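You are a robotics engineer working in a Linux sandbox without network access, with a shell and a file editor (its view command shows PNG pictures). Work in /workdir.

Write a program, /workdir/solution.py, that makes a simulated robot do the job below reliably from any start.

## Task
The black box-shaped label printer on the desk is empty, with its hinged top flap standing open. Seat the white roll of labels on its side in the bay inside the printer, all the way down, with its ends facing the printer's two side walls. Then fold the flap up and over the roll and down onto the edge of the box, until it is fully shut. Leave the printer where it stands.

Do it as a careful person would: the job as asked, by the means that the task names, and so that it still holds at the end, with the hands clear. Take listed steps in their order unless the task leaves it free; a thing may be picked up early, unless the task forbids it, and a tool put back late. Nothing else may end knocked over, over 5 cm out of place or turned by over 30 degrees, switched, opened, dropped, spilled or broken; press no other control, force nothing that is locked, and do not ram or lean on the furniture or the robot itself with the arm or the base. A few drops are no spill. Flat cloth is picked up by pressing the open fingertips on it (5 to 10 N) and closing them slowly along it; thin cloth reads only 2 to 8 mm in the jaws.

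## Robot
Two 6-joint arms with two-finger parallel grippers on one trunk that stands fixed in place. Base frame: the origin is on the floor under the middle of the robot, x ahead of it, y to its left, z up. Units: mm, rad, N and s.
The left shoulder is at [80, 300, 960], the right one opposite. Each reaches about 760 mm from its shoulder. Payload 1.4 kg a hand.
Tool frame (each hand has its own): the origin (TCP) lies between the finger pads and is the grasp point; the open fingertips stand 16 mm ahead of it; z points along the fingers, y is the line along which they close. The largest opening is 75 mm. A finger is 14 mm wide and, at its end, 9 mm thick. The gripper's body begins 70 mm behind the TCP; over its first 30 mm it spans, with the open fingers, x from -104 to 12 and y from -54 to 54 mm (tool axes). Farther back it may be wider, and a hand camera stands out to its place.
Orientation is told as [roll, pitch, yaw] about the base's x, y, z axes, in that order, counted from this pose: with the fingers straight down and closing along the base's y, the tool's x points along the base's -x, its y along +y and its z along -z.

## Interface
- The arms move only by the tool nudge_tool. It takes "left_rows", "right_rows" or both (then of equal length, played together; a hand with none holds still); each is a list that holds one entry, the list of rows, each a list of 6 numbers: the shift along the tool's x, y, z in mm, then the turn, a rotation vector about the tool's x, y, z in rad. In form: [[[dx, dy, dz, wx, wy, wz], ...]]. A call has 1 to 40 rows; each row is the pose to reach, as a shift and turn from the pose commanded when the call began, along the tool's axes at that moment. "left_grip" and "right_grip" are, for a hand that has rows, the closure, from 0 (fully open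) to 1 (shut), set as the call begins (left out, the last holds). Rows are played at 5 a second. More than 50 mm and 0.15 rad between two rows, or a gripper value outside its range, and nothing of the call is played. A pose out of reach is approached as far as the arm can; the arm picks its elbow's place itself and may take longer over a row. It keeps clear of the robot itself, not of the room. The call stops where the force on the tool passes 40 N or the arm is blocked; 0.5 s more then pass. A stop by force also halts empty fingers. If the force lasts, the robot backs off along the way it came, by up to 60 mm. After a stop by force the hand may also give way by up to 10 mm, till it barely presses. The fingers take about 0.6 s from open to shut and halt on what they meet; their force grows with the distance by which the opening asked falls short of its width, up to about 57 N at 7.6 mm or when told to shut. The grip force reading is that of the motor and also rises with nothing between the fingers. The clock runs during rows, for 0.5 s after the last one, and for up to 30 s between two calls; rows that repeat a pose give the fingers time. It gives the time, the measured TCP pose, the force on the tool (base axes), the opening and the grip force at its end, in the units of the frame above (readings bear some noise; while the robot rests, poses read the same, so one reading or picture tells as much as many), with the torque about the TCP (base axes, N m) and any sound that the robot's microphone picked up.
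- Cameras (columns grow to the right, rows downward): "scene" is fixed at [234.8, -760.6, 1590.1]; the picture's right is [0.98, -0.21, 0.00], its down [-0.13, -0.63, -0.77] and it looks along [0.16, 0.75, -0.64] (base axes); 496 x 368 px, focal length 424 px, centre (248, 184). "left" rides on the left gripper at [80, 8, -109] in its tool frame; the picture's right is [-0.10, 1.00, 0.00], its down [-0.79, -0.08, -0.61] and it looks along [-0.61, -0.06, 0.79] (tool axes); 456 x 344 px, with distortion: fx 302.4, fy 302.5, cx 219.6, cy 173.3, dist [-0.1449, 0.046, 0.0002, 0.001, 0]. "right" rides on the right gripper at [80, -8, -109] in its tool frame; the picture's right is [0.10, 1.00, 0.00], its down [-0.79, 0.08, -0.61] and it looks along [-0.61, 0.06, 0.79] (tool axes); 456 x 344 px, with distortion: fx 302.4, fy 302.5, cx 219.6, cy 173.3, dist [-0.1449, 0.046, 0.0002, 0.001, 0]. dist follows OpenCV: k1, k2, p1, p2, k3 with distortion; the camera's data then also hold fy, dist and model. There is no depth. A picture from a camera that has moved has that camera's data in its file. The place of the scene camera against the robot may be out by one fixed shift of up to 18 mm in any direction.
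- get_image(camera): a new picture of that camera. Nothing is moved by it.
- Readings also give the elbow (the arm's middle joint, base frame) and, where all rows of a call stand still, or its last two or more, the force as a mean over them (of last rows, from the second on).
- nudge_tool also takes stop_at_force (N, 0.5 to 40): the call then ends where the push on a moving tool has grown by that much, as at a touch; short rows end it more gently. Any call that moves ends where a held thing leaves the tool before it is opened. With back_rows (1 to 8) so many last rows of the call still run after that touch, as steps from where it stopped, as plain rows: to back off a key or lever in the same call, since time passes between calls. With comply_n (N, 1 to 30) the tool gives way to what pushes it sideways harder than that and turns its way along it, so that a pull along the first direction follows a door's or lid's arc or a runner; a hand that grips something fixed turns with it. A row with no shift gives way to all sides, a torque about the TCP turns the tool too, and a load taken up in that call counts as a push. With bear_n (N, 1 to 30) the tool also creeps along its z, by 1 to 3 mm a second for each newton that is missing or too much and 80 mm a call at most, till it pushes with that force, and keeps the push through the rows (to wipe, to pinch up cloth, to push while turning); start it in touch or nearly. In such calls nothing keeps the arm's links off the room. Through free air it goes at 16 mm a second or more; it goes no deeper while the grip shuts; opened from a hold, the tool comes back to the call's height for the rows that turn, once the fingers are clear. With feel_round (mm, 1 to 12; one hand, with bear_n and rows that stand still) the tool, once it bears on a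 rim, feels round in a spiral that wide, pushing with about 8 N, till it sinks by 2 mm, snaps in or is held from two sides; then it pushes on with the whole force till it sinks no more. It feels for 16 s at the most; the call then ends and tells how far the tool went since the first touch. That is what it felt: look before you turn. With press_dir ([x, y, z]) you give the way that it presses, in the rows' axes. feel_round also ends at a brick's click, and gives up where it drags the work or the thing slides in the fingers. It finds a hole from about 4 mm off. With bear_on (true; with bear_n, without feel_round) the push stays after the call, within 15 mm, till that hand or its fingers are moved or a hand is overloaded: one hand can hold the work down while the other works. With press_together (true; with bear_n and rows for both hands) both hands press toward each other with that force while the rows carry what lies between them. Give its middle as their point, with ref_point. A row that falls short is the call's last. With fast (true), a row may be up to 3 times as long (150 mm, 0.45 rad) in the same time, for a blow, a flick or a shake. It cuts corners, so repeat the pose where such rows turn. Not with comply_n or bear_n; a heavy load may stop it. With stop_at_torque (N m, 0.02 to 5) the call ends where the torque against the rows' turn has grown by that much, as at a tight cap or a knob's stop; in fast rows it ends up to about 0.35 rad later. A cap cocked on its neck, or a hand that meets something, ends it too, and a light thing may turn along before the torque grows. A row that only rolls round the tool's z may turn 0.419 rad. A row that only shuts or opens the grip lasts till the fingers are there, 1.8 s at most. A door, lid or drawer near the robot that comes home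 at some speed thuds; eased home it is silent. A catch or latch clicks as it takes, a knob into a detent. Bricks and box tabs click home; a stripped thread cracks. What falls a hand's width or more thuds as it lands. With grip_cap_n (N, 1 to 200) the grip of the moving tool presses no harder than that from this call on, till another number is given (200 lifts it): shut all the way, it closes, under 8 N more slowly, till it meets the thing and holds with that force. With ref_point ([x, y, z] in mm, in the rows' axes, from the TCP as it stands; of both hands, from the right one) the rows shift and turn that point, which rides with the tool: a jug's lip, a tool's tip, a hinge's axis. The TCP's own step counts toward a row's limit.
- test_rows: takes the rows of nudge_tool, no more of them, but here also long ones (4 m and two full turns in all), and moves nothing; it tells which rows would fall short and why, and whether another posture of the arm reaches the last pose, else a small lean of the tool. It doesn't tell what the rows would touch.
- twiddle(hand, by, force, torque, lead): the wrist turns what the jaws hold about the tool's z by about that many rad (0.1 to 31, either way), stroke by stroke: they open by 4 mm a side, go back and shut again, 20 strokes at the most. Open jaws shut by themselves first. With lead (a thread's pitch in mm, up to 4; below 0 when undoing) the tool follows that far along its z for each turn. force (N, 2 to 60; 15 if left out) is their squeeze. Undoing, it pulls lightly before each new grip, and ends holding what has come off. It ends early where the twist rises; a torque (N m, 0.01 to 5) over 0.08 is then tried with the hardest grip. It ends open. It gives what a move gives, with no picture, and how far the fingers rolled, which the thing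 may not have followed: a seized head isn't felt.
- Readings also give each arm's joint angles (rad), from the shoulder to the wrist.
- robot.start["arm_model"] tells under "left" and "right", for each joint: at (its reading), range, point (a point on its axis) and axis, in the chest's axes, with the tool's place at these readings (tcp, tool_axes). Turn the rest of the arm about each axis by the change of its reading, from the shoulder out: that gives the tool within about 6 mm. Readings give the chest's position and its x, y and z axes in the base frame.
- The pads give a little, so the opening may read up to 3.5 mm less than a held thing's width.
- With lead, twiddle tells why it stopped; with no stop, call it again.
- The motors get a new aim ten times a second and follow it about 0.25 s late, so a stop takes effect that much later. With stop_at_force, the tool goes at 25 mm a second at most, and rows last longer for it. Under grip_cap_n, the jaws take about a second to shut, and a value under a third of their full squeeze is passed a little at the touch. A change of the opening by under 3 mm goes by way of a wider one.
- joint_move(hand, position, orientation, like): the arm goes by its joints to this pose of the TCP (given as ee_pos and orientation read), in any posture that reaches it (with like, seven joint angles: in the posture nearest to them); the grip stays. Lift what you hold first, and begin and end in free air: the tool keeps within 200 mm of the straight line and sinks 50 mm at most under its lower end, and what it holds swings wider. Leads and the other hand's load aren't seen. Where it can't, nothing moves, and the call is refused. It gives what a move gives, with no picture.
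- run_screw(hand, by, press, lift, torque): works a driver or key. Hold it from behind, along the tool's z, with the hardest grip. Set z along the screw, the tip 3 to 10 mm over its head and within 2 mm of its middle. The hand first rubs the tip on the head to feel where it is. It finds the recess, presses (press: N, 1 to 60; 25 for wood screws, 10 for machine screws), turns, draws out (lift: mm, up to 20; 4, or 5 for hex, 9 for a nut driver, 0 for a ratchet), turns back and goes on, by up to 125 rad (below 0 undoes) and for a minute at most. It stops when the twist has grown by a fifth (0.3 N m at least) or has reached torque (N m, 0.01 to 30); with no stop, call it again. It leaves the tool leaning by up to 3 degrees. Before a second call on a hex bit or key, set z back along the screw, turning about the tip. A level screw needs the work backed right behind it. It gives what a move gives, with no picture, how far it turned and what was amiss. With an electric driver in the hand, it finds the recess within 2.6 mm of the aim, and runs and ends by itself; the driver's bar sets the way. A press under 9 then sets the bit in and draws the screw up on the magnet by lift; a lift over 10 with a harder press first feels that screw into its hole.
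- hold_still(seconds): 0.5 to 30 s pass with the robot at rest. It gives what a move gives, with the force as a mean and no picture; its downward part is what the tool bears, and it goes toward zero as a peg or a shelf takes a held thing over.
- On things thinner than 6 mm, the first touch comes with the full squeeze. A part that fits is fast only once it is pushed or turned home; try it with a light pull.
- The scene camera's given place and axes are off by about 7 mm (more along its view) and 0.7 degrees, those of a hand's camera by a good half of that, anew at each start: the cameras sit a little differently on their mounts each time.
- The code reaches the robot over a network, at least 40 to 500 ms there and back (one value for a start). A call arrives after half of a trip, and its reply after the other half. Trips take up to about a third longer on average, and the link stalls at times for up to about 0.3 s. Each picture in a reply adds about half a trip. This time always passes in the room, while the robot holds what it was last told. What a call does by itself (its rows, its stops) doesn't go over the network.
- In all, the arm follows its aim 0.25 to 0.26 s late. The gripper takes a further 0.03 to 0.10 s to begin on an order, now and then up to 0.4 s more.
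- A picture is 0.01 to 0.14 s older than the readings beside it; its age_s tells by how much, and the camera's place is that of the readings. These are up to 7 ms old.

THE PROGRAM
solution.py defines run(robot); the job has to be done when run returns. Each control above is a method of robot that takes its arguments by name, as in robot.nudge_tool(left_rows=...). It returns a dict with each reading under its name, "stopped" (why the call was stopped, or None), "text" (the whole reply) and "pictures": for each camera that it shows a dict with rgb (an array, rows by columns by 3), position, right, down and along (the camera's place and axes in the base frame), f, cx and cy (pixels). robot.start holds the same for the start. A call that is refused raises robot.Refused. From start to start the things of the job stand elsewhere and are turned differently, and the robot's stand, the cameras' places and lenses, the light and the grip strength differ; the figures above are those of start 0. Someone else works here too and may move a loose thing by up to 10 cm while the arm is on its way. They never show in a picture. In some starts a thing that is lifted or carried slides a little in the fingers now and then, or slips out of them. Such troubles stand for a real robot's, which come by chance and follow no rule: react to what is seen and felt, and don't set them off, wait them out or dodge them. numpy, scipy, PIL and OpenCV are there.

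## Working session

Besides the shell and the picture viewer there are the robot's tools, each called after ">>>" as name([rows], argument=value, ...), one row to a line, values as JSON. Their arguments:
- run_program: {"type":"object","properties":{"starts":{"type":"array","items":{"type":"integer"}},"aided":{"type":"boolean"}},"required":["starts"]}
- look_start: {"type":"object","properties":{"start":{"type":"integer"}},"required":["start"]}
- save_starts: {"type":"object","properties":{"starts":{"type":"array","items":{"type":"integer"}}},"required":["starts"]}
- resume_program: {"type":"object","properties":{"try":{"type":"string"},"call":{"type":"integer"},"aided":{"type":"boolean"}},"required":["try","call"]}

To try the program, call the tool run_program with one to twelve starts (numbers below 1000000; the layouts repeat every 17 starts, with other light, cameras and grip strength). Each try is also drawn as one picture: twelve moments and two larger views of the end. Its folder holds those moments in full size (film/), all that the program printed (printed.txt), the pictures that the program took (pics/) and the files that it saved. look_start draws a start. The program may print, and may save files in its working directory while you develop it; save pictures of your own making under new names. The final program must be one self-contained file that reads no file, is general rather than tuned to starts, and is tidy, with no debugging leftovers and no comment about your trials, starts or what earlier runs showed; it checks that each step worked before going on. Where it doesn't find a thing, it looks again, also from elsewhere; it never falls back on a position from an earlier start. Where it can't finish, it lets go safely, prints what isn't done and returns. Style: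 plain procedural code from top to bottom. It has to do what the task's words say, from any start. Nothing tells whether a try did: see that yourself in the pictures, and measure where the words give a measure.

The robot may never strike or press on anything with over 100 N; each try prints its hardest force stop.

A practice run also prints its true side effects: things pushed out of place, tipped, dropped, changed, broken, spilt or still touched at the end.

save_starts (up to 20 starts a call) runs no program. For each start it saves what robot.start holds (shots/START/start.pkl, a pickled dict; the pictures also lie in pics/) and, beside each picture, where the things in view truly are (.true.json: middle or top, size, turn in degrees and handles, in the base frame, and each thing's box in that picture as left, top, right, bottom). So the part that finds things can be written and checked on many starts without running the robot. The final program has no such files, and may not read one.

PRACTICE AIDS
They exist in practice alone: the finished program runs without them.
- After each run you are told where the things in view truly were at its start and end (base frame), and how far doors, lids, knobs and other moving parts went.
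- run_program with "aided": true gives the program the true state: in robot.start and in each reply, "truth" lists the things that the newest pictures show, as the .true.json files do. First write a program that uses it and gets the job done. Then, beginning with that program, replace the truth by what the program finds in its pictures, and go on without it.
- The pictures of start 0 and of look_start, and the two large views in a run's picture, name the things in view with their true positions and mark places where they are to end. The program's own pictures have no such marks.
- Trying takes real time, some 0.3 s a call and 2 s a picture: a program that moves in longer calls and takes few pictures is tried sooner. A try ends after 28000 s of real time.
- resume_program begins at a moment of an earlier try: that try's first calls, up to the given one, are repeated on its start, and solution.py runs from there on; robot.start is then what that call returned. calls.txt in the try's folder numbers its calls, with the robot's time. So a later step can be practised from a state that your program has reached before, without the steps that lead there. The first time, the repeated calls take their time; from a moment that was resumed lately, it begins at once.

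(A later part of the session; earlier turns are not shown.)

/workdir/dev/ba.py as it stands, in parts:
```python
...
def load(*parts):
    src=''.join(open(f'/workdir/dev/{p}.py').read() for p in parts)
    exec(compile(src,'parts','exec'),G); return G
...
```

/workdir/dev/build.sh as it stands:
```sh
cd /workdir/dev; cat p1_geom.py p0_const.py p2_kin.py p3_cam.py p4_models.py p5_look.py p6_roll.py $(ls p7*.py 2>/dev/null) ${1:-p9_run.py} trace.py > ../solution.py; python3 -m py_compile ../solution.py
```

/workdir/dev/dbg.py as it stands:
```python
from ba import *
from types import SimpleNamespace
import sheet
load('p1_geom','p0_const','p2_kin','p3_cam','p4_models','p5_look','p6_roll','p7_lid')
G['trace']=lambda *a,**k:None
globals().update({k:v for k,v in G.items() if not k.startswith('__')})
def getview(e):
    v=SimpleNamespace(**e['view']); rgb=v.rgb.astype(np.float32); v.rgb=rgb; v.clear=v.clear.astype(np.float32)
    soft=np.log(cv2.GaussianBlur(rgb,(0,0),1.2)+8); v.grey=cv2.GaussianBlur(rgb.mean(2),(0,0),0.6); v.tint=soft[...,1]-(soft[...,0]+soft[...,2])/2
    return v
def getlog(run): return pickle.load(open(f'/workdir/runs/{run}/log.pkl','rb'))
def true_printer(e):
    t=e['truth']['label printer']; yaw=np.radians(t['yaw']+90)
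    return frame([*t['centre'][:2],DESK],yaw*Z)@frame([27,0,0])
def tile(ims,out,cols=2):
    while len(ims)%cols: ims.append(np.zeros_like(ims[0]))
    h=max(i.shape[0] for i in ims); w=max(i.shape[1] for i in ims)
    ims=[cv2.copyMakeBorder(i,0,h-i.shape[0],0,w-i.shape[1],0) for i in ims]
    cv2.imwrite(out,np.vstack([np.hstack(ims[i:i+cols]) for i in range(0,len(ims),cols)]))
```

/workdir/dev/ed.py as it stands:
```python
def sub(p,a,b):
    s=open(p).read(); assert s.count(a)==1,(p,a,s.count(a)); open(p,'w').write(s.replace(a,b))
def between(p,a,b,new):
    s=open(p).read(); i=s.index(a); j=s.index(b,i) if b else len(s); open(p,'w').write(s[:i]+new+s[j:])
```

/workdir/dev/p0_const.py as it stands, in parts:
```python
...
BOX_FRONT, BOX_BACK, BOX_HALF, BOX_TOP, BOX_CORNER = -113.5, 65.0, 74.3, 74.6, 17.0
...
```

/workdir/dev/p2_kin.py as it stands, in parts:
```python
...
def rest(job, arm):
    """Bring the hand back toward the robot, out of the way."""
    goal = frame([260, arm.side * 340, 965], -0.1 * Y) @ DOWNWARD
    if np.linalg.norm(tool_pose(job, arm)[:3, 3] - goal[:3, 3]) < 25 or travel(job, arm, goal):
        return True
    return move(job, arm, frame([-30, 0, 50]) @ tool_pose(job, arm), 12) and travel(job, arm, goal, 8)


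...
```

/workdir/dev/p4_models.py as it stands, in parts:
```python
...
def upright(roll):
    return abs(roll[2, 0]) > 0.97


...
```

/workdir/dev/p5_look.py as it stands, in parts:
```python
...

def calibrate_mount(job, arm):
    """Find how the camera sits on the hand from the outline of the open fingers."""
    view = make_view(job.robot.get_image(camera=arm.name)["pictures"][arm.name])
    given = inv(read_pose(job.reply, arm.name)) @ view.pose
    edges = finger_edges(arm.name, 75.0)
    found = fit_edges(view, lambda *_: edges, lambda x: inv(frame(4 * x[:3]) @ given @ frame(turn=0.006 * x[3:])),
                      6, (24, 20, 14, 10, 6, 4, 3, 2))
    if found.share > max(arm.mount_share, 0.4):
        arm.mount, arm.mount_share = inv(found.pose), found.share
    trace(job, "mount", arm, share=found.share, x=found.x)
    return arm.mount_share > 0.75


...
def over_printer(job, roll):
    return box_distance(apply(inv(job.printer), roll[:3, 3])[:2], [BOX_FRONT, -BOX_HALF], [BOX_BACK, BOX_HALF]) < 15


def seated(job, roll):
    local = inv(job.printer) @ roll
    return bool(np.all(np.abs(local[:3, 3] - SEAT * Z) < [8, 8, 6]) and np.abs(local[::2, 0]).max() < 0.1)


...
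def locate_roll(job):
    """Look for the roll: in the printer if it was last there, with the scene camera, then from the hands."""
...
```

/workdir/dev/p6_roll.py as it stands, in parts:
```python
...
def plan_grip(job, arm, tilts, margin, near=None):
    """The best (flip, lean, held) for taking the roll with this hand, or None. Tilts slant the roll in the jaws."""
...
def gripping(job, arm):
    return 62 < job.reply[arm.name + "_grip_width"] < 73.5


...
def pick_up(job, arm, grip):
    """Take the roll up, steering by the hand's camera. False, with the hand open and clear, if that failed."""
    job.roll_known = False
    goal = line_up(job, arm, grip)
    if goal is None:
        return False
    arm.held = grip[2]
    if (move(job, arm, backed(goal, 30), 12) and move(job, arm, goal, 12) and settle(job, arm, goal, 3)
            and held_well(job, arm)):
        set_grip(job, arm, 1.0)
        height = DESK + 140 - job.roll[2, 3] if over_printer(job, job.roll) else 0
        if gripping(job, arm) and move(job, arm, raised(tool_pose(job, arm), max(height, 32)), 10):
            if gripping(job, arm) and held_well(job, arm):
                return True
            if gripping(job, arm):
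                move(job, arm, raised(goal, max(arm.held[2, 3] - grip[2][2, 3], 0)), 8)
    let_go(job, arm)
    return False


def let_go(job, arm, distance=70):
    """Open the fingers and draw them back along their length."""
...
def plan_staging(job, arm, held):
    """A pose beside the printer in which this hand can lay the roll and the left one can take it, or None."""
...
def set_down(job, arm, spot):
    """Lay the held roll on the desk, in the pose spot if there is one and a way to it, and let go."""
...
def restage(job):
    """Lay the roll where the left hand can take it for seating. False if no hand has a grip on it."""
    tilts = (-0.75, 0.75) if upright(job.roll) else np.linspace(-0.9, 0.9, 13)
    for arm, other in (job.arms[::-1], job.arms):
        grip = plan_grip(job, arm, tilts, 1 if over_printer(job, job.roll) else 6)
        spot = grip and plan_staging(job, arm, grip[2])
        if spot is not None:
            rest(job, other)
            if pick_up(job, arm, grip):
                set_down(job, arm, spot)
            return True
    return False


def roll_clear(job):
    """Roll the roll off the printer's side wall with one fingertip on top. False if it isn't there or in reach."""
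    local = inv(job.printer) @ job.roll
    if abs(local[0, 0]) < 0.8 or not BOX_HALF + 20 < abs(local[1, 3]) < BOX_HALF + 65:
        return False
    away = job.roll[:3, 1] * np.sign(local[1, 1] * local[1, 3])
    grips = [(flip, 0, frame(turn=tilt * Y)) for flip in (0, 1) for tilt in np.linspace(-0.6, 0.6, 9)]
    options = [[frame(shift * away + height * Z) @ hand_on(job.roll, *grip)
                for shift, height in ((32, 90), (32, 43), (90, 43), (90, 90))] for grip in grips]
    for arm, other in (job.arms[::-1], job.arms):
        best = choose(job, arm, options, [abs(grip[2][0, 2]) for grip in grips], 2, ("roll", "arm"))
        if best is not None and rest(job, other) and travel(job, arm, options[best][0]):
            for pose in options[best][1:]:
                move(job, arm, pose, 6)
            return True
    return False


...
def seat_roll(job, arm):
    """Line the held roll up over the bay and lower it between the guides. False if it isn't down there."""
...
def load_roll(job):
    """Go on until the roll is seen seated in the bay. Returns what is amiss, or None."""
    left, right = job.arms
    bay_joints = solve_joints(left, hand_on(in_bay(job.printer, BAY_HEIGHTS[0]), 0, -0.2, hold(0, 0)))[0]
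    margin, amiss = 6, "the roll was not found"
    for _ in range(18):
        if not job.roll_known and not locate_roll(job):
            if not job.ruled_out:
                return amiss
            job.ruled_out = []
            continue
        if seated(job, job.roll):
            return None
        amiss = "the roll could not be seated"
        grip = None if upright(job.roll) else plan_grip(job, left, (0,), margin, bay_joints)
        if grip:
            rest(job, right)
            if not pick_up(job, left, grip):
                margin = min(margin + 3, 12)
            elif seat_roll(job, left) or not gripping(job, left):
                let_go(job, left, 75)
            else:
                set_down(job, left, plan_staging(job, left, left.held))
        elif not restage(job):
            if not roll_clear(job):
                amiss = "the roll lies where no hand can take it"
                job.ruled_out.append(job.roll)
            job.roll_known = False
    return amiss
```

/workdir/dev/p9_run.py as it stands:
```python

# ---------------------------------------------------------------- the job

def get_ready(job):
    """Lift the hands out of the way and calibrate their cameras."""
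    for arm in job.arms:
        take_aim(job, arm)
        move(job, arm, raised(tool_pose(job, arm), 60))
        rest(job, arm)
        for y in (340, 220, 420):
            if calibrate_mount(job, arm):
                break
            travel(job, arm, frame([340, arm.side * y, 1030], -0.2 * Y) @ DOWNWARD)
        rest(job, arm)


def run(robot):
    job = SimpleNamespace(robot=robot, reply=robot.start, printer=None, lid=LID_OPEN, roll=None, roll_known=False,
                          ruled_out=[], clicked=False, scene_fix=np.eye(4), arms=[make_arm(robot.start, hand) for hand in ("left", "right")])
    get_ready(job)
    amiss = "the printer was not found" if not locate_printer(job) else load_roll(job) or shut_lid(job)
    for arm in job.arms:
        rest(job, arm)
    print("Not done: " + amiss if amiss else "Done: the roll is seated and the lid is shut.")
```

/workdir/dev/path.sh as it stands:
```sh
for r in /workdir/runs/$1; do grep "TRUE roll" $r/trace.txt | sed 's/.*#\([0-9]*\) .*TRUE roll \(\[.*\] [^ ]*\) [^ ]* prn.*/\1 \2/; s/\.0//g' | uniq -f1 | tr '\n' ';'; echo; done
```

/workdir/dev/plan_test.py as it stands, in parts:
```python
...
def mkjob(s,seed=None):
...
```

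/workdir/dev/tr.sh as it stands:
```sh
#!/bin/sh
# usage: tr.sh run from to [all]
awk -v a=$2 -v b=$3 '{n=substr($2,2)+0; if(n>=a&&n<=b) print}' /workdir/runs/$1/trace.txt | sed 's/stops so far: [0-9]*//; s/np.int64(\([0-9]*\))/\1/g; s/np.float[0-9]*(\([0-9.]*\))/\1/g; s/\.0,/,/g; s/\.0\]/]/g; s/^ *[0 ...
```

>>> run_program(starts=[64], aided=true)

```text
start 64: the program ran to its end; ended at 293 s after 108 calls; force stops 0; side effects: none; picture: runs/020_start64/film.png
truly, at the start (base frame, mm): label roll middle [446.0, -205.0, 785.0], turned 28.0 degrees; label printer roll bay top [485.0, 130.0, 758.0], turned -90.0 degrees; label printer lid middle [593.0, 130.0, 906.0], turned to 100.0 degrees (shut 0.0, open 100.0); label printer middle [458.0, 130.0, 787.0], turned -90.0 degrees; label feed button middle [368.0, 102.0, 790.0], slid to -0.0 (shut 0.0, open 2.0); whiteboard eraser middle [660.0, 175.0, 764.0], turned -66.0 degrees; notebook middle [670.0, -410.0, 756.0], turned -99.0 degrees; mouse middle [710.0, 290.0, 766.0], turned -90.0 degrees; number pad clear key middle [674.0, 441.0, 761.0], slid to -0.0 (shut 0.0, open 2.0); rubber stamp middle [600.0, -550.0, 789.0], turned -55.0 degrees; stapler arm middle [716.0, -211.0, 791.0], turned to -0.0 degrees (shut 0.0, open 9.0); label printer cord middle [632.0, 79.0, 760.0]; stapler middle [715.0, -210.0, 766.0], turned -62.0 degrees; left mouse button middle [740.0, 303.0, 767.0], slid to -0.0 (shut 0.0, open 1.0); right mouse button middle [740.0, 277.0, 767.0], slid to -0.0 (shut 0.0, open 1.0); mug middle [670.0, -20.0, 797.0], turned -120.0 degrees
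truly, at the end (base frame, mm): label roll middle [488.0, 130.0, 793.0], turned -90.0 degrees; label printer lid middle [593.0, 130.0, 906.0], turned to 100.0 degrees (shut 0.0, open 100.0); label feed button middle [368.0, 102.0, 790.0], slid to -0.0 (shut 0.0, open 2.0); label printer middle [458.0, 130.0, 787.0], turned -90.0 degrees; middle desk drawer middle [450.0, 225.0, 654.0], slid to 0.0 (shut 0.0, open 320.0); right desk drawer middle [450.0, -404.0, 654.0], slid to 0.0 (shut 0.0, open 320.0)
truly, parts that move: label printer lid turns from 0 (shut) to 100 (open) degrees: 100 at the start, 100 to 100 on the way, 100 at the end; label feed button slides from 0 (shut) to 2 (open) mm: -0 at the start, -0 to -0 on the way, -0 at the end; number pad clear key slides from 0 (shut) to 2 (open) mm: -0 at the start, -0 to -0 on the way, -0 at the end; stapler arm turns from 0 (shut) to 9 (open) degrees: -0 at the start, -0 to -0 on the way, -0 at the end; left mouse button slides from 0 (shut) to 1 (open) mm: -0 at the start, -0 to -0 on the way, -0 at the end; right mouse button slides from 0 (shut) to 1 (open) mm: -0 at the start, -0 to -0 on the way, -0 at the end; middle desk drawer slides from 0 (shut) to 320 (open) mm: 0 at the start, 0 to 0 on the way, 0 at the end; right desk drawer slides from 0 (shut) to 320 (open) mm: 0 at the start, 0 to 0 on the way, 0 at the end
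Done: the roll is seated and the lid is shut.
```

```bash
cd /workdir; sh dev/build.sh; python3 dev/dg.py '020*' | sed 's/\(R- \)\{4,\}/R-... /g; s/#[0-9]*planl //g'; sh dev/path.sh '020*'
```

```text
020_start64: P.88 P.86 P.83 P.87 P.93 R.86 Rl.72 Rl.86 Rl.85 #34Hl0.76(-7,7,-0°) sabotage l b=0 #37carryl #47llag113 #49llag113 R.86 #53stager Rr.77 Rr.76 Rr.76 #66Hr0.74(-4,-2,0°) #68rlag50 #69carryr Rl.78 Rl.80 #87Hl0.75(-3,-0,-0°) P.89 #91carryl B.72(-6,1.8,127) B.60(0,0.1,102) B.67(-0,1.1,86) P.82 I.97
9 [446, -205, 785] 28;34 [447, -208, 785] 28;37 [442, -202, 808] 28;53 [439, -12, 785] -176;69 [436, -16, 802] -176;71 [380, -77, 806] -166;79 [378, -73, 785] -165;87 [379, -74, 785] -165;90 [376, -70, 804] -165;94 [480, 130, 877] -90;97 [486, 129, 852] -90;99 [485, 130, 836] -90;107 [488, 130, 793] -90;
```

```bash
cd /workdir; dev/tr.sh 020_start64 40 52 all | cut -c1-150 | grep play
```

```text
#40 play l (434.5 -4.2 816.3 yaw -174.1 up -0.7) F [9.4, -7.9, -1.9] w 69.0 lag [-5, -32, 1, -2, -5, -5] 
#41 play l (433.1 -4.1 791.3 yaw -174.1 up -0.5) F [0.1, -0.9, 0] w 69.0 lag [-7, -4, 7, -4, -13, -6] 
#42 play l (433.2 -4.2 791.0 yaw -174.1 up -0.5) F [2.66, -2.68, 0.05] w 74.7 lag [-7, -5, 7, -2, -13, -6] 
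#43 play l (434.8 -5.8 864.8 yaw -174.0 up -0.7) F [0.4, -0.7, 0.5] w 74.7 lag [-2, 8, -1, 4, -2, -5] 
#44 play l (431.6 -55.8 861.1 yaw -173.9 up -5.4) F [7, -5.1, 0.6] w 74.7 lag [5, -24, 11, -13, -3, 9] 
#45 play l (433.4 -60.3 837.8 yaw -173.7 up -4.8) F [-3.1, 2.9, 0] w 74.7 lag [3, 6, 6, -3, 1, 2] 
#46 play l (427.6 -1.4 836.7 yaw -174.1 up 0.4) F [-0.5, -0.5, -1.4] w 74.7 lag [-6, -11, -9, 3, 3, -9] 
#47 play l (453.7 -16.2 872.4 yaw -174.2 up -4.8) F [-7.7, 4.6, -2.5] w 74.7 lag [-3, 11, 2, 113, 4, -3] 
#49 play l (454.0 -16.1 872.3 yaw -174.1 up -4.9) F [-7.33, 5.2, -3.09] w 74.7 lag [-1, 10, 2, 113, 4, -3] 
#50 play l (449.2 -14.7 903.5 yaw -174.0 up -7.3) F [12, -9.5, 2.3] w 74.7 lag [-6, -17, 6, -9, -8, -5] 
#51 play l (444.5 -9.2 945.7 yaw -173.5 up -9.1) F [-0.9, -0.7, -2.2] w 74.7 lag [-5, -21, 11, -6, -9, -6] 
#52 play l (261.0 338.9 966.6 yaw -179.9 up -6.6) F [2.6, -0.4, 2.1] w 74.7 lag [-6, -7, 7, 4, -1, -8] 
```

```bash
cd /workdir/dev; python3 - <<'E'
from plan_test import *
j=mkjob(0); print(j.arms[0].low,j.arms[0].high)
R=[]
for r in sorted(glob.glob('/workdir/runs/0[12]*/glides.pkl')):
    if r.split('/')[3]<'013': continue
    for n,h,held,t,w,aim,act,l in pickle.load(open(r,'rb')): R.append((r.split('/')[3],n,h,aim,act))
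print(len(R))
for run,n,h,aim,act in R:
    if aim[4]>1.42 or abs(aim[4]-act[4])>0.05: 
        if abs(aim[4]-act[4])>0.035: print(run,n,h,aim.round(2),(aim-act)[4].round(3),act[4].round(3))
A=np.array([[*aim,*act] for _,_,_,aim,act in R]); ok=np.abs(A[:,4]-A[:,11])<0.035
for lo in np.arange(-2.2,3.6,0.4):
    m=ok&(A[:,6]>=lo)&(A[:,6]<lo+.4)
    if m.any(): print('j7 %.1f'%lo,m.sum(),'max j5',A[m,11].max().round(2),'j6 there',A[m,12][A[m,11].argmax()].round(2))
E
```

```text
[-2.58 -1.54  0.    0.03 -1.54  0.03 -2.06] [3.02 2.06 0.   3.05 1.54 3.11 2.06]
2289
013_start33 78 left [ 0.54  0.38  0.    2.45 -0.81  2.07 -1.33] 0.058 -0.864
013_start4 104 left [ 0.39  0.44  0.    2.35 -0.81  1.94  1.73] 0.058 -0.864
013_start9 167 left [ 0.35  0.42  0.    2.37 -0.84  1.83  1.73] 0.051 -0.89
014_start19 71 right [ 0.33  0.44  0.    2.15  0.58  1.59 -1.38] -0.096 0.672
014_start25 37 right [ 0.56  0.98  0.    1.2   0.93  1.57 -0.02] -0.067 0.998
015_start22 116 left [ 0.49  0.97  0.    0.79  1.46  1.84 -0.27] -0.042 1.503
015_start30 131 right [0.66 1.29 0.   0.43 1.23 1.6  1.97] 0.057 1.173
015_start35 34 right [ 0.56  0.98  0.    1.13  1.02  1.56 -0.04] -0.051 1.072
015_start35 35 right [ 0.56  0.99  0.    1.14  1.01  1.56 -0.04] -0.054 1.063
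015_start35 36 right [ 0.56  1.    0.    1.15  1.    1.56 -0.04] -0.062 1.063
015_start35 37 right [ 0.56  1.    0.    1.15  1.    1.55 -0.04] -0.055 1.056
015_start35 38 right [ 0.56  1.02  0.    1.17  0.96  1.55 -0.04] -0.09 1.049
015_start41 100 left [ 0.61  1.26  0.    0.23  1.49  1.61 -1.11] 0.085 1.403
016_start12 61 left [ 0.54  0.37  0.    2.45 -0.81  2.06 -1.4 ] 0.056 -0.866
016_start37 154 left [ 0.79  0.53  0.    2.15 -0.6   2.31 -1.26] 0.057 -0.653
016_start7 78 left [ 0.68  0.42  0.    2.34 -0.74  2.19 -1.28] 0.051 -0.792
017_start47 63 left [0.6  0.99 0.   0.55 1.5  1.55 0.65] 0.094 1.405
017_start47 64 left [0.6  0.9  0.   0.55 1.52 1.53 0.65] 0.098 1.419
018_start47 72 left [0.58 0.94 0.   1.05 1.07 1.55 0.61] 0.06 1.011
018_start47 76 left [0.58 1.02 0.   0.53 1.52 1.56 0.64] 0.13 1.391
020_start64 47 left [0.65 1.14 0.   0.48 1.48 1.57 0.69] 0.113 1.368
j7 -2.2 21 max j5 1.45 j6 there 1.56
j7 -1.8 126 max j5 1.45 j6 there 1.56
j7 -1.4 220 max j5 1.38 j6 there 1.61
j7 -1.0 47 max j5 1.45 j6 there 1.69
j7 -0.6 191 max j5 1.5 j6 there 1.84
j7 -0.2 842 max j5 1.5 j6 there 1.83
j7 0.2 124 max j5 1.44 j6 there 1.37
j7 0.6 106 max j5 1.44 j6 there 1.55
j7 1.0 122 max j5 1.44 j6 there 1.53
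j7 1.4 185 max j5 1.44 j6 there 1.53
j7 1.8 261 max j5 1.41 j6 there 1.58
```

```bash
cd /workdir/dev; cat > /tmp/t5.py <<'E'
def run(robot):
    r=robot.get_image(camera="scene"); r=robot.get_image(camera="left")
    print(robot.start["left_joint angles"],robot.start["text"][-300:])
E
cp /tmp/t5.py ../solution.py; sed -n 46,49p ../runs/020_start64/calls.txt | cut -c1-100
```

```text
46 129.8 s nudge_tool
47 134.4 s nudge_tool
48 137.4 s hold_still
49 139.4 s nudge_tool
```

>>> resume_program(try="020_start64", call=47, aided=true)

```text
start 64: the program ran to its end; ended at 132 s after 2 calls; force stops 0; side effects: none; picture: runs/021_start64/film.png
truly, at the start (base frame, mm): label roll middle [446.0, -205.0, 785.0], turned 28.0 degrees; label printer roll bay top [485.0, 130.0, 758.0], turned -90.0 degrees; label printer lid middle [593.0, 130.0, 906.0], turned to 100.0 degrees (shut 0.0, open 100.0); label printer middle [458.0, 130.0, 787.0], turned -90.0 degrees; label feed button middle [368.0, 102.0, 790.0], slid to -0.0 (shut 0.0, open 2.0); whiteboard eraser middle [660.0, 175.0, 764.0], turned -66.0 degrees; notebook middle [670.0, -410.0, 756.0], turned -99.0 degrees; mouse middle [710.0, 290.0, 766.0], turned -90.0 degrees; number pad clear key middle [674.0, 441.0, 761.0], slid to -0.0 (shut 0.0, open 2.0); rubber stamp middle [600.0, -550.0, 789.0], turned -55.0 degrees; stapler arm middle [716.0, -211.0, 791.0], turned to -0.0 degrees (shut 0.0, open 9.0); label printer cord middle [632.0, 79.0, 760.0]; stapler middle [715.0, -210.0, 766.0], turned -62.0 degrees; left mouse button middle [740.0, 303.0, 767.0], slid to -0.0 (shut 0.0, open 1.0); right mouse button middle [740.0, 277.0, 767.0], slid to -0.0 (shut 0.0,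 open 1.0); mug middle [670.0, -20.0, 797.0], turned -120.0 degrees
truly, at the end (base frame, mm): label roll middle [439.0, -12.0, 785.0], turned -177.0 degrees; label printer roll bay top [485.0, 130.0, 758.0], turned -90.0 degrees; label printer lid middle [593.0, 130.0, 906.0], turned to 100.0 degrees (shut 0.0, open 100.0); label printer middle [458.0, 130.0, 787.0], turned -90.0 degrees; label printer cord middle [632.0, 79.0, 760.0]; mug middle [670.0, -20.0, 797.0], turned -120.0 degrees; whiteboard eraser middle [660.0, 175.0, 764.0], turned -66.0 degrees; label printer plug middle [740.0, 70.0, 762.0], turned -90.0 degrees; middle desk drawer middle [450.0, 225.0, 654.0], slid to 0.0 (shut 0.0, open 320.0); stapler arm middle [716.0, -211.0, 791.0], turned to -0.0 degrees (shut 0.0, open 9.0); stapler middle [715.0, -210.0, 766.0], turned -62.0 degrees; right desk drawer middle [450.0, -404.0, 654.0], slid to 0.0 (shut 0.0, open 320.0); mouse middle [710.0, 290.0, 766.0], turned -90.0 degrees; right mouse button middle [740.0, 277.0, 767.0], slid to -0.0 (shut 0.0, open 1.0)
truly, parts that move: label printer lid turns from 0 (shut) to 100 (open) degrees: 100 at the start, 100 to 100 on the way, 100 at the end; label feed button slides from 0 (shut) to 2 (open) mm: -0 at the start, -0 to -0 on the way, -0 at the end; number pad clear key slides from 0 (shut) to 2 (open) mm: -0 at the start, -0 to -0 on the way, -0 at the end; stapler arm turns from 0 (shut) to 9 (open) degrees: -0 at the start, -0 to -0 on the way, -0 at the end; left mouse button slides from 0 (shut) to 1 (open) mm: -0 at the start, -0 to -0 on the way, -0 at the end; right mouse button slides from 0 (shut) to 1 (open) mm: -0 at the start, -0 to -0 on the way, -0 at the end; middle desk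 drawer slides from 0 (shut) to 320 (open) mm: 0 at the start, 0 to 0 on the way, 0 at the end; right desk drawer slides from 0 (shut) to 320 (open) mm: 0 at the start, 0 to 0 on the way, 0 at the end
[0.658, 1.126, 0.0, 0.48, 1.368, 1.567, 0.695] h: 75.3
right_grip_force: 0.0
right_joint angles: [-0.243, -0.187, 0.0, 2.033, 1.299, 1.489, -0.166]
right_elbow: [32.1, -294.5, 1223.1]
left joints allow a turn about the tool's z of: [0.175, -1.396]
chest position: [-0.2, -0.1, 960.1]
chest axes: [[1.0, 0.0, 0.0], [0.0, 1.0, 0.0], [0.0, 0.0, 1.0]]
```

```bash
cd /workdir; sh dev/build.sh; ls -d runs/021*; ls runs/021*/pics | tail -5
```

```text
runs/021_start64
067_scene.json
067_scene.png
068_left.json
068_left.png
```

```bash
cd /workdir; python3 - <<'E'
import cv2,numpy as np
a=cv2.imread('runs/021_start64/pics/067_scene.png'); b=cv2.imread('runs/021_start64/pics/068_left.png')
a=cv2.resize(a,None,fx=1.6,fy=1.6,interpolation=cv2.INTER_CUBIC); a=(255*(a/255.)**.7).astype(np.uint8)
cv2.imwrite('/tmp/a.png',a)
E
```

```text
(no output)
```

View /tmp/a.png

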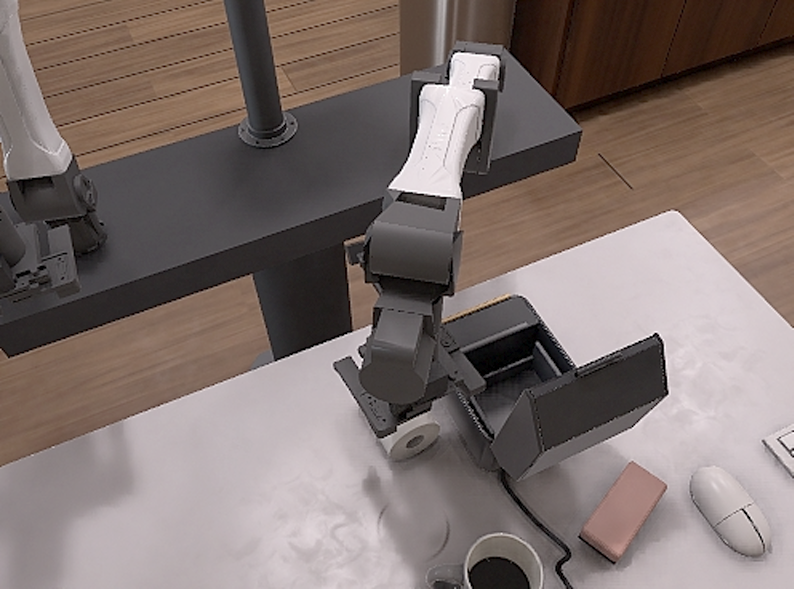

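```bash
cd /workdir/dev; python3 - <<'E'
from plan_test import *
import re
for r in sorted(glob.glob('/workdir/runs/0[12]*/glides.pkl')):
    run=r.split('/')[3]
    if run<'013': continue
    G_=pickle.load(open(r,'rb')); l=[x for x in open(r.replace('glides.pkl','trace.txt')) if 'calibrate' in x][-1]
    for h in ('left','right'):
        off=np.radians([float(a) for a in re.search(h+r'=\[(.*?)\]',l).group(1).split()])
        A=np.array([[g[5][4],g[6][4]] for g in G_ if g[1]==h])
        i=A[:,0].argmax()
        if A[i,0]>1.42: print(run,h[0],'off %.3f max aim %.2f act %.3f act+off %.3f'%(off[4],*A[i],A[i,1]+off[4]),'BLOCK' if A[i,0]-A[i,1]>.05 else '')
E
```

```text
014_start19 l off -0.060 max aim 1.45 act 1.438 act+off 1.378 
014_start27 l off 0.008 max aim 1.44 act 1.414 act+off 1.422 
015_start22 l off -0.003 max aim 1.49 act 1.497 act+off 1.494 
015_start35 l off -0.025 max aim 1.44 act 1.452 act+off 1.427 
015_start41 l off 0.030 max aim 1.49 act 1.403 act+off 1.433 BLOCK
016_start37 r off -0.005 max aim 1.45 act 1.450 act+off 1.445 
017_start47 l off 0.054 max aim 1.52 act 1.419 act+off 1.473 BLOCK
017_start47 r off -0.111 max aim 1.42 act 1.438 act+off 1.327 
018_start47 l off 0.055 max aim 1.52 act 1.391 act+off 1.446 BLOCK
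018_start58 l off 0.020 max aim 1.45 act 1.454 act+off 1.474 
020_start64 l off 0.046 max aim 1.48 act 1.368 act+off 1.414 BLOCK
```

```bash
cd /workdir/dev; python3 - <<'E'
from ed import *
sub('p6_roll.py','< BOX_HALF + 65','< BOX_HALF + 80')
between('p6_roll.py','    margin, amiss = 6',None,'''    misses, amiss = 0, "the roll was not found"
    for _ in range(20):
        if not job.roll_known and not locate_roll(job):
            if not job.ruled_out:
                break
            job.ruled_out = []
            continue
        if seated(job, job.roll):
            return None
        amiss = "the roll could not be seated"
        grip = None if upright(job.roll) else plan_grip(job, left, (0,), 6, bay_joints)
        if (grip is None or misses >= 2) and restage(job):
            misses = 0
        elif grip is None:
            job.roll_known = False
            if not roll_clear(job):
                amiss = "the roll lies where no hand can take it"
                job.ruled_out.append(job.roll)
        elif not pick_up(job, left, grip):
            misses += 1
        elif seat_roll(job, left) or not gripping(job, left):
            let_go(job, left, 75)
        else:
            set_down(job, left, plan_staging(job, left, left.held))
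    return amiss
''')
sub('p6_roll.py','''    job.roll_known = False
    goal = line_up''','''    job.roll_known = False
    rest(job, job.arms[arm.side > 0])
    goal = line_up''')
sub('p6_roll.py','''    for arm, other in (job.arms[::-1], job.arms):
        grip = plan_grip(job, arm, tilts, 1 if over_printer(job, job.roll) else 6)
        spot = grip and plan_staging(job, arm, grip[2])
        if spot is not None:
            rest(job, other)
''','''    for arm in job.arms[::-1]:
        grip = plan_grip(job, arm, tilts, 1 if over_printer(job, job.roll) else 6)
        spot = grip and plan_staging(job, arm, grip[2])
        if spot is not None:
''')
E
cat > t5_run.py <<'E'

def load_roll(job):
    locate_roll(job); print(roll_clear(job)); locate_roll(job)
    return "test"
E
cat p9_run.py t5_run.py > /tmp/t5.py; sh build.sh /tmp/t5.py
```

```text
(no output)
```

>>> resume_program(try="020_start64", call=52, aided=true)

```text
start 64: the program crashed; ended at 147 s after 0 calls; force stops 0; side effects: none; picture: runs/022_start64/film.png
truly, at the start (base frame, mm): label roll middle [446.0, -205.0, 785.0], turned 28.0 degrees; label printer roll bay top [485.0, 130.0, 758.0], turned -90.0 degrees; label printer lid middle [593.0, 130.0, 906.0], turned to 100.0 degrees (shut 0.0, open 100.0); label printer middle [458.0, 130.0, 787.0], turned -90.0 degrees; label feed button middle [368.0, 102.0, 790.0], slid to -0.0 (shut 0.0, open 2.0); whiteboard eraser middle [660.0, 175.0, 764.0], turned -66.0 degrees; notebook middle [670.0, -410.0, 756.0], turned -99.0 degrees; mouse middle [710.0, 290.0, 766.0], turned -90.0 degrees; number pad clear key middle [674.0, 441.0, 761.0], slid to -0.0 (shut 0.0, open 2.0); rubber stamp middle [600.0, -550.0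, 789.0], turned -55.0 degrees; stapler arm middle [716.0, -211.0, 791.0], turned to -0.0 degrees (shut 0.0, open 9.0); label printer cord middle [632.0, 79.0, 760.0]; stapler middle [715.0, -210.0, 766.0], turned -62.0 degrees; left mouse button middle [740.0, 303.0, 767.0], slid to -0.0 (shut 0.0, open 1.0); right mouse button middle [740.0, 277.0, 767.0], slid to -0.0 (shut 0.0, open 1.0); mug middle [670.0, -20.0, 797.0], turned -120.0 degrees
truly, at the end (base frame, mm): label roll middle [439.0, -12.0, 785.0], turned -177.0 degrees; label printer roll bay top [485.0, 130.0, 758.0], turned -90.0 degrees; label printer lid middle [593.0, 130.0, 906.0], turned to 100.0 degrees (shut 0.0, open 100.0); label feed button middle [368.0, 102.0, 790.0], slid to -0.0 (shut 0.0, open 2.0); label printer middle [458.0, 130.0, 787.0], turned -90.0 degrees; middle desk drawer middle [450.0, 225.0, 654.0], slid to 0.0 (shut 0.0, open 320.0); right desk drawer middle [450.0, -404.0, 654.0], slid to 0.0 (shut 0.0, open 320.0)
truly, parts that move: label printer lid turns from 0 (shut) to 100 (open) degrees: 100 at the start, 100 to 100 on the way, 100 at the end; label feed button slides from 0 (shut) to 2 (open) mm: -0 at the start, -0 to -0 on the way, -0 at the end; number pad clear key slides from 0 (shut) to 2 (open) mm: -0 at the start, -0 to -0 on the way, -0 at the end; stapler arm turns from 0 (shut) to 9 (open) degrees: -0 at the start, -0 to -0 on the way, -0 at the end; left mouse button slides from 0 (shut) to 1 (open) mm: -0 at the start, -0 to -0 on the way, -0 at the end; right mouse button slides from 0 (shut) to 1 (open) mm: -0 at the start, -0 to -0 on the way, -0 at the end; middle desk drawer slides from 0 (shut) to 320 (open) mm: 0 at the start, 0 to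 0 on the way, 0 at the end; right desk drawer slides from 0 (shut) to 320 (open) mm: 0 at the start, 0 to 0 on the way, 0 at the end
Traceback (most recent call last):
  File "solution.py", line 1460, in run
    try: _run(_Rob(robot))
         ~~~~^^^^^^^^^^^^^
  File "solution.py", line 1409, in run
    ruled_out=[], clicked=False, scene_fix=np.eye(4), arms=[make_arm(robot.start, hand) for hand in ("left", "right")])
                                                            ~~~~~~~~^^^^^^^^^^^^^^^^^^^
  File "solution.py", line 99, in make_arm
    mount = inv(read_pose(start, hand)) @ make_view(start["pictures"][hand]).pose
                                                    ~~~~~~~~~~~~~~~~~^^^^^^
KeyError: 'left'
```

```bash
cd /workdir; sh dev/build.sh; sh dev/path.sh '022*'; dev/tr.sh 022_start64 19 40 all | cut -c1-140 | grep "play\|roll -" | tail -9
```

```text
(no output)
```

```bash
cd /workdir; ls; ls dev; cat dev/build.sh; wc -l dev/p*.py solution.py
```

```text
__pycache__
dev
pics
runs
shots
solution.py
start0
arm0.py
ba.py
base0.py
build.sh
cam.py
dbg.py
dg.py
ed.py
fit_fingers.py
fit_printer.py
kin.py
mv_test.py
p0_const.py
p1_geom.py
p2_kin.py
p3_cam.py
p4_models.py
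p5_look.py
p6_roll.py
p7_lid.py
p9_run.py
path.sh
plan_test.py
printer_fit.pkl
sheet.py
sol_013.bak
sol_016.bak
t1_run.py
t2_run.py
t3_run.py
t4_run.py
t5_run.py
test_find.py
tr.sh
trace.py
zoom.py
cd /workdir/dev; cat p1_geom.py p0_const.py p2_kin.py p3_cam.py p4_models.py p5_look.py p6_roll.py $(ls p7*.py 2>/dev/null) ${1:-p9_run.py} trace.py > ../solution.py; python3 -m py_compile ../solution.py
    31 dev/p0_const.py
    58 dev/p1_geom.py
   288 dev/p2_kin.py
   129 dev/p3_cam.py
   268 dev/p4_models.py
   206 dev/p5_look.py
   295 dev/p6_roll.py
   115 dev/p7_lid.py
    25 dev/p9_run.py
    20 dev/plan_test.py
  1458 solution.py
  2893 total
```

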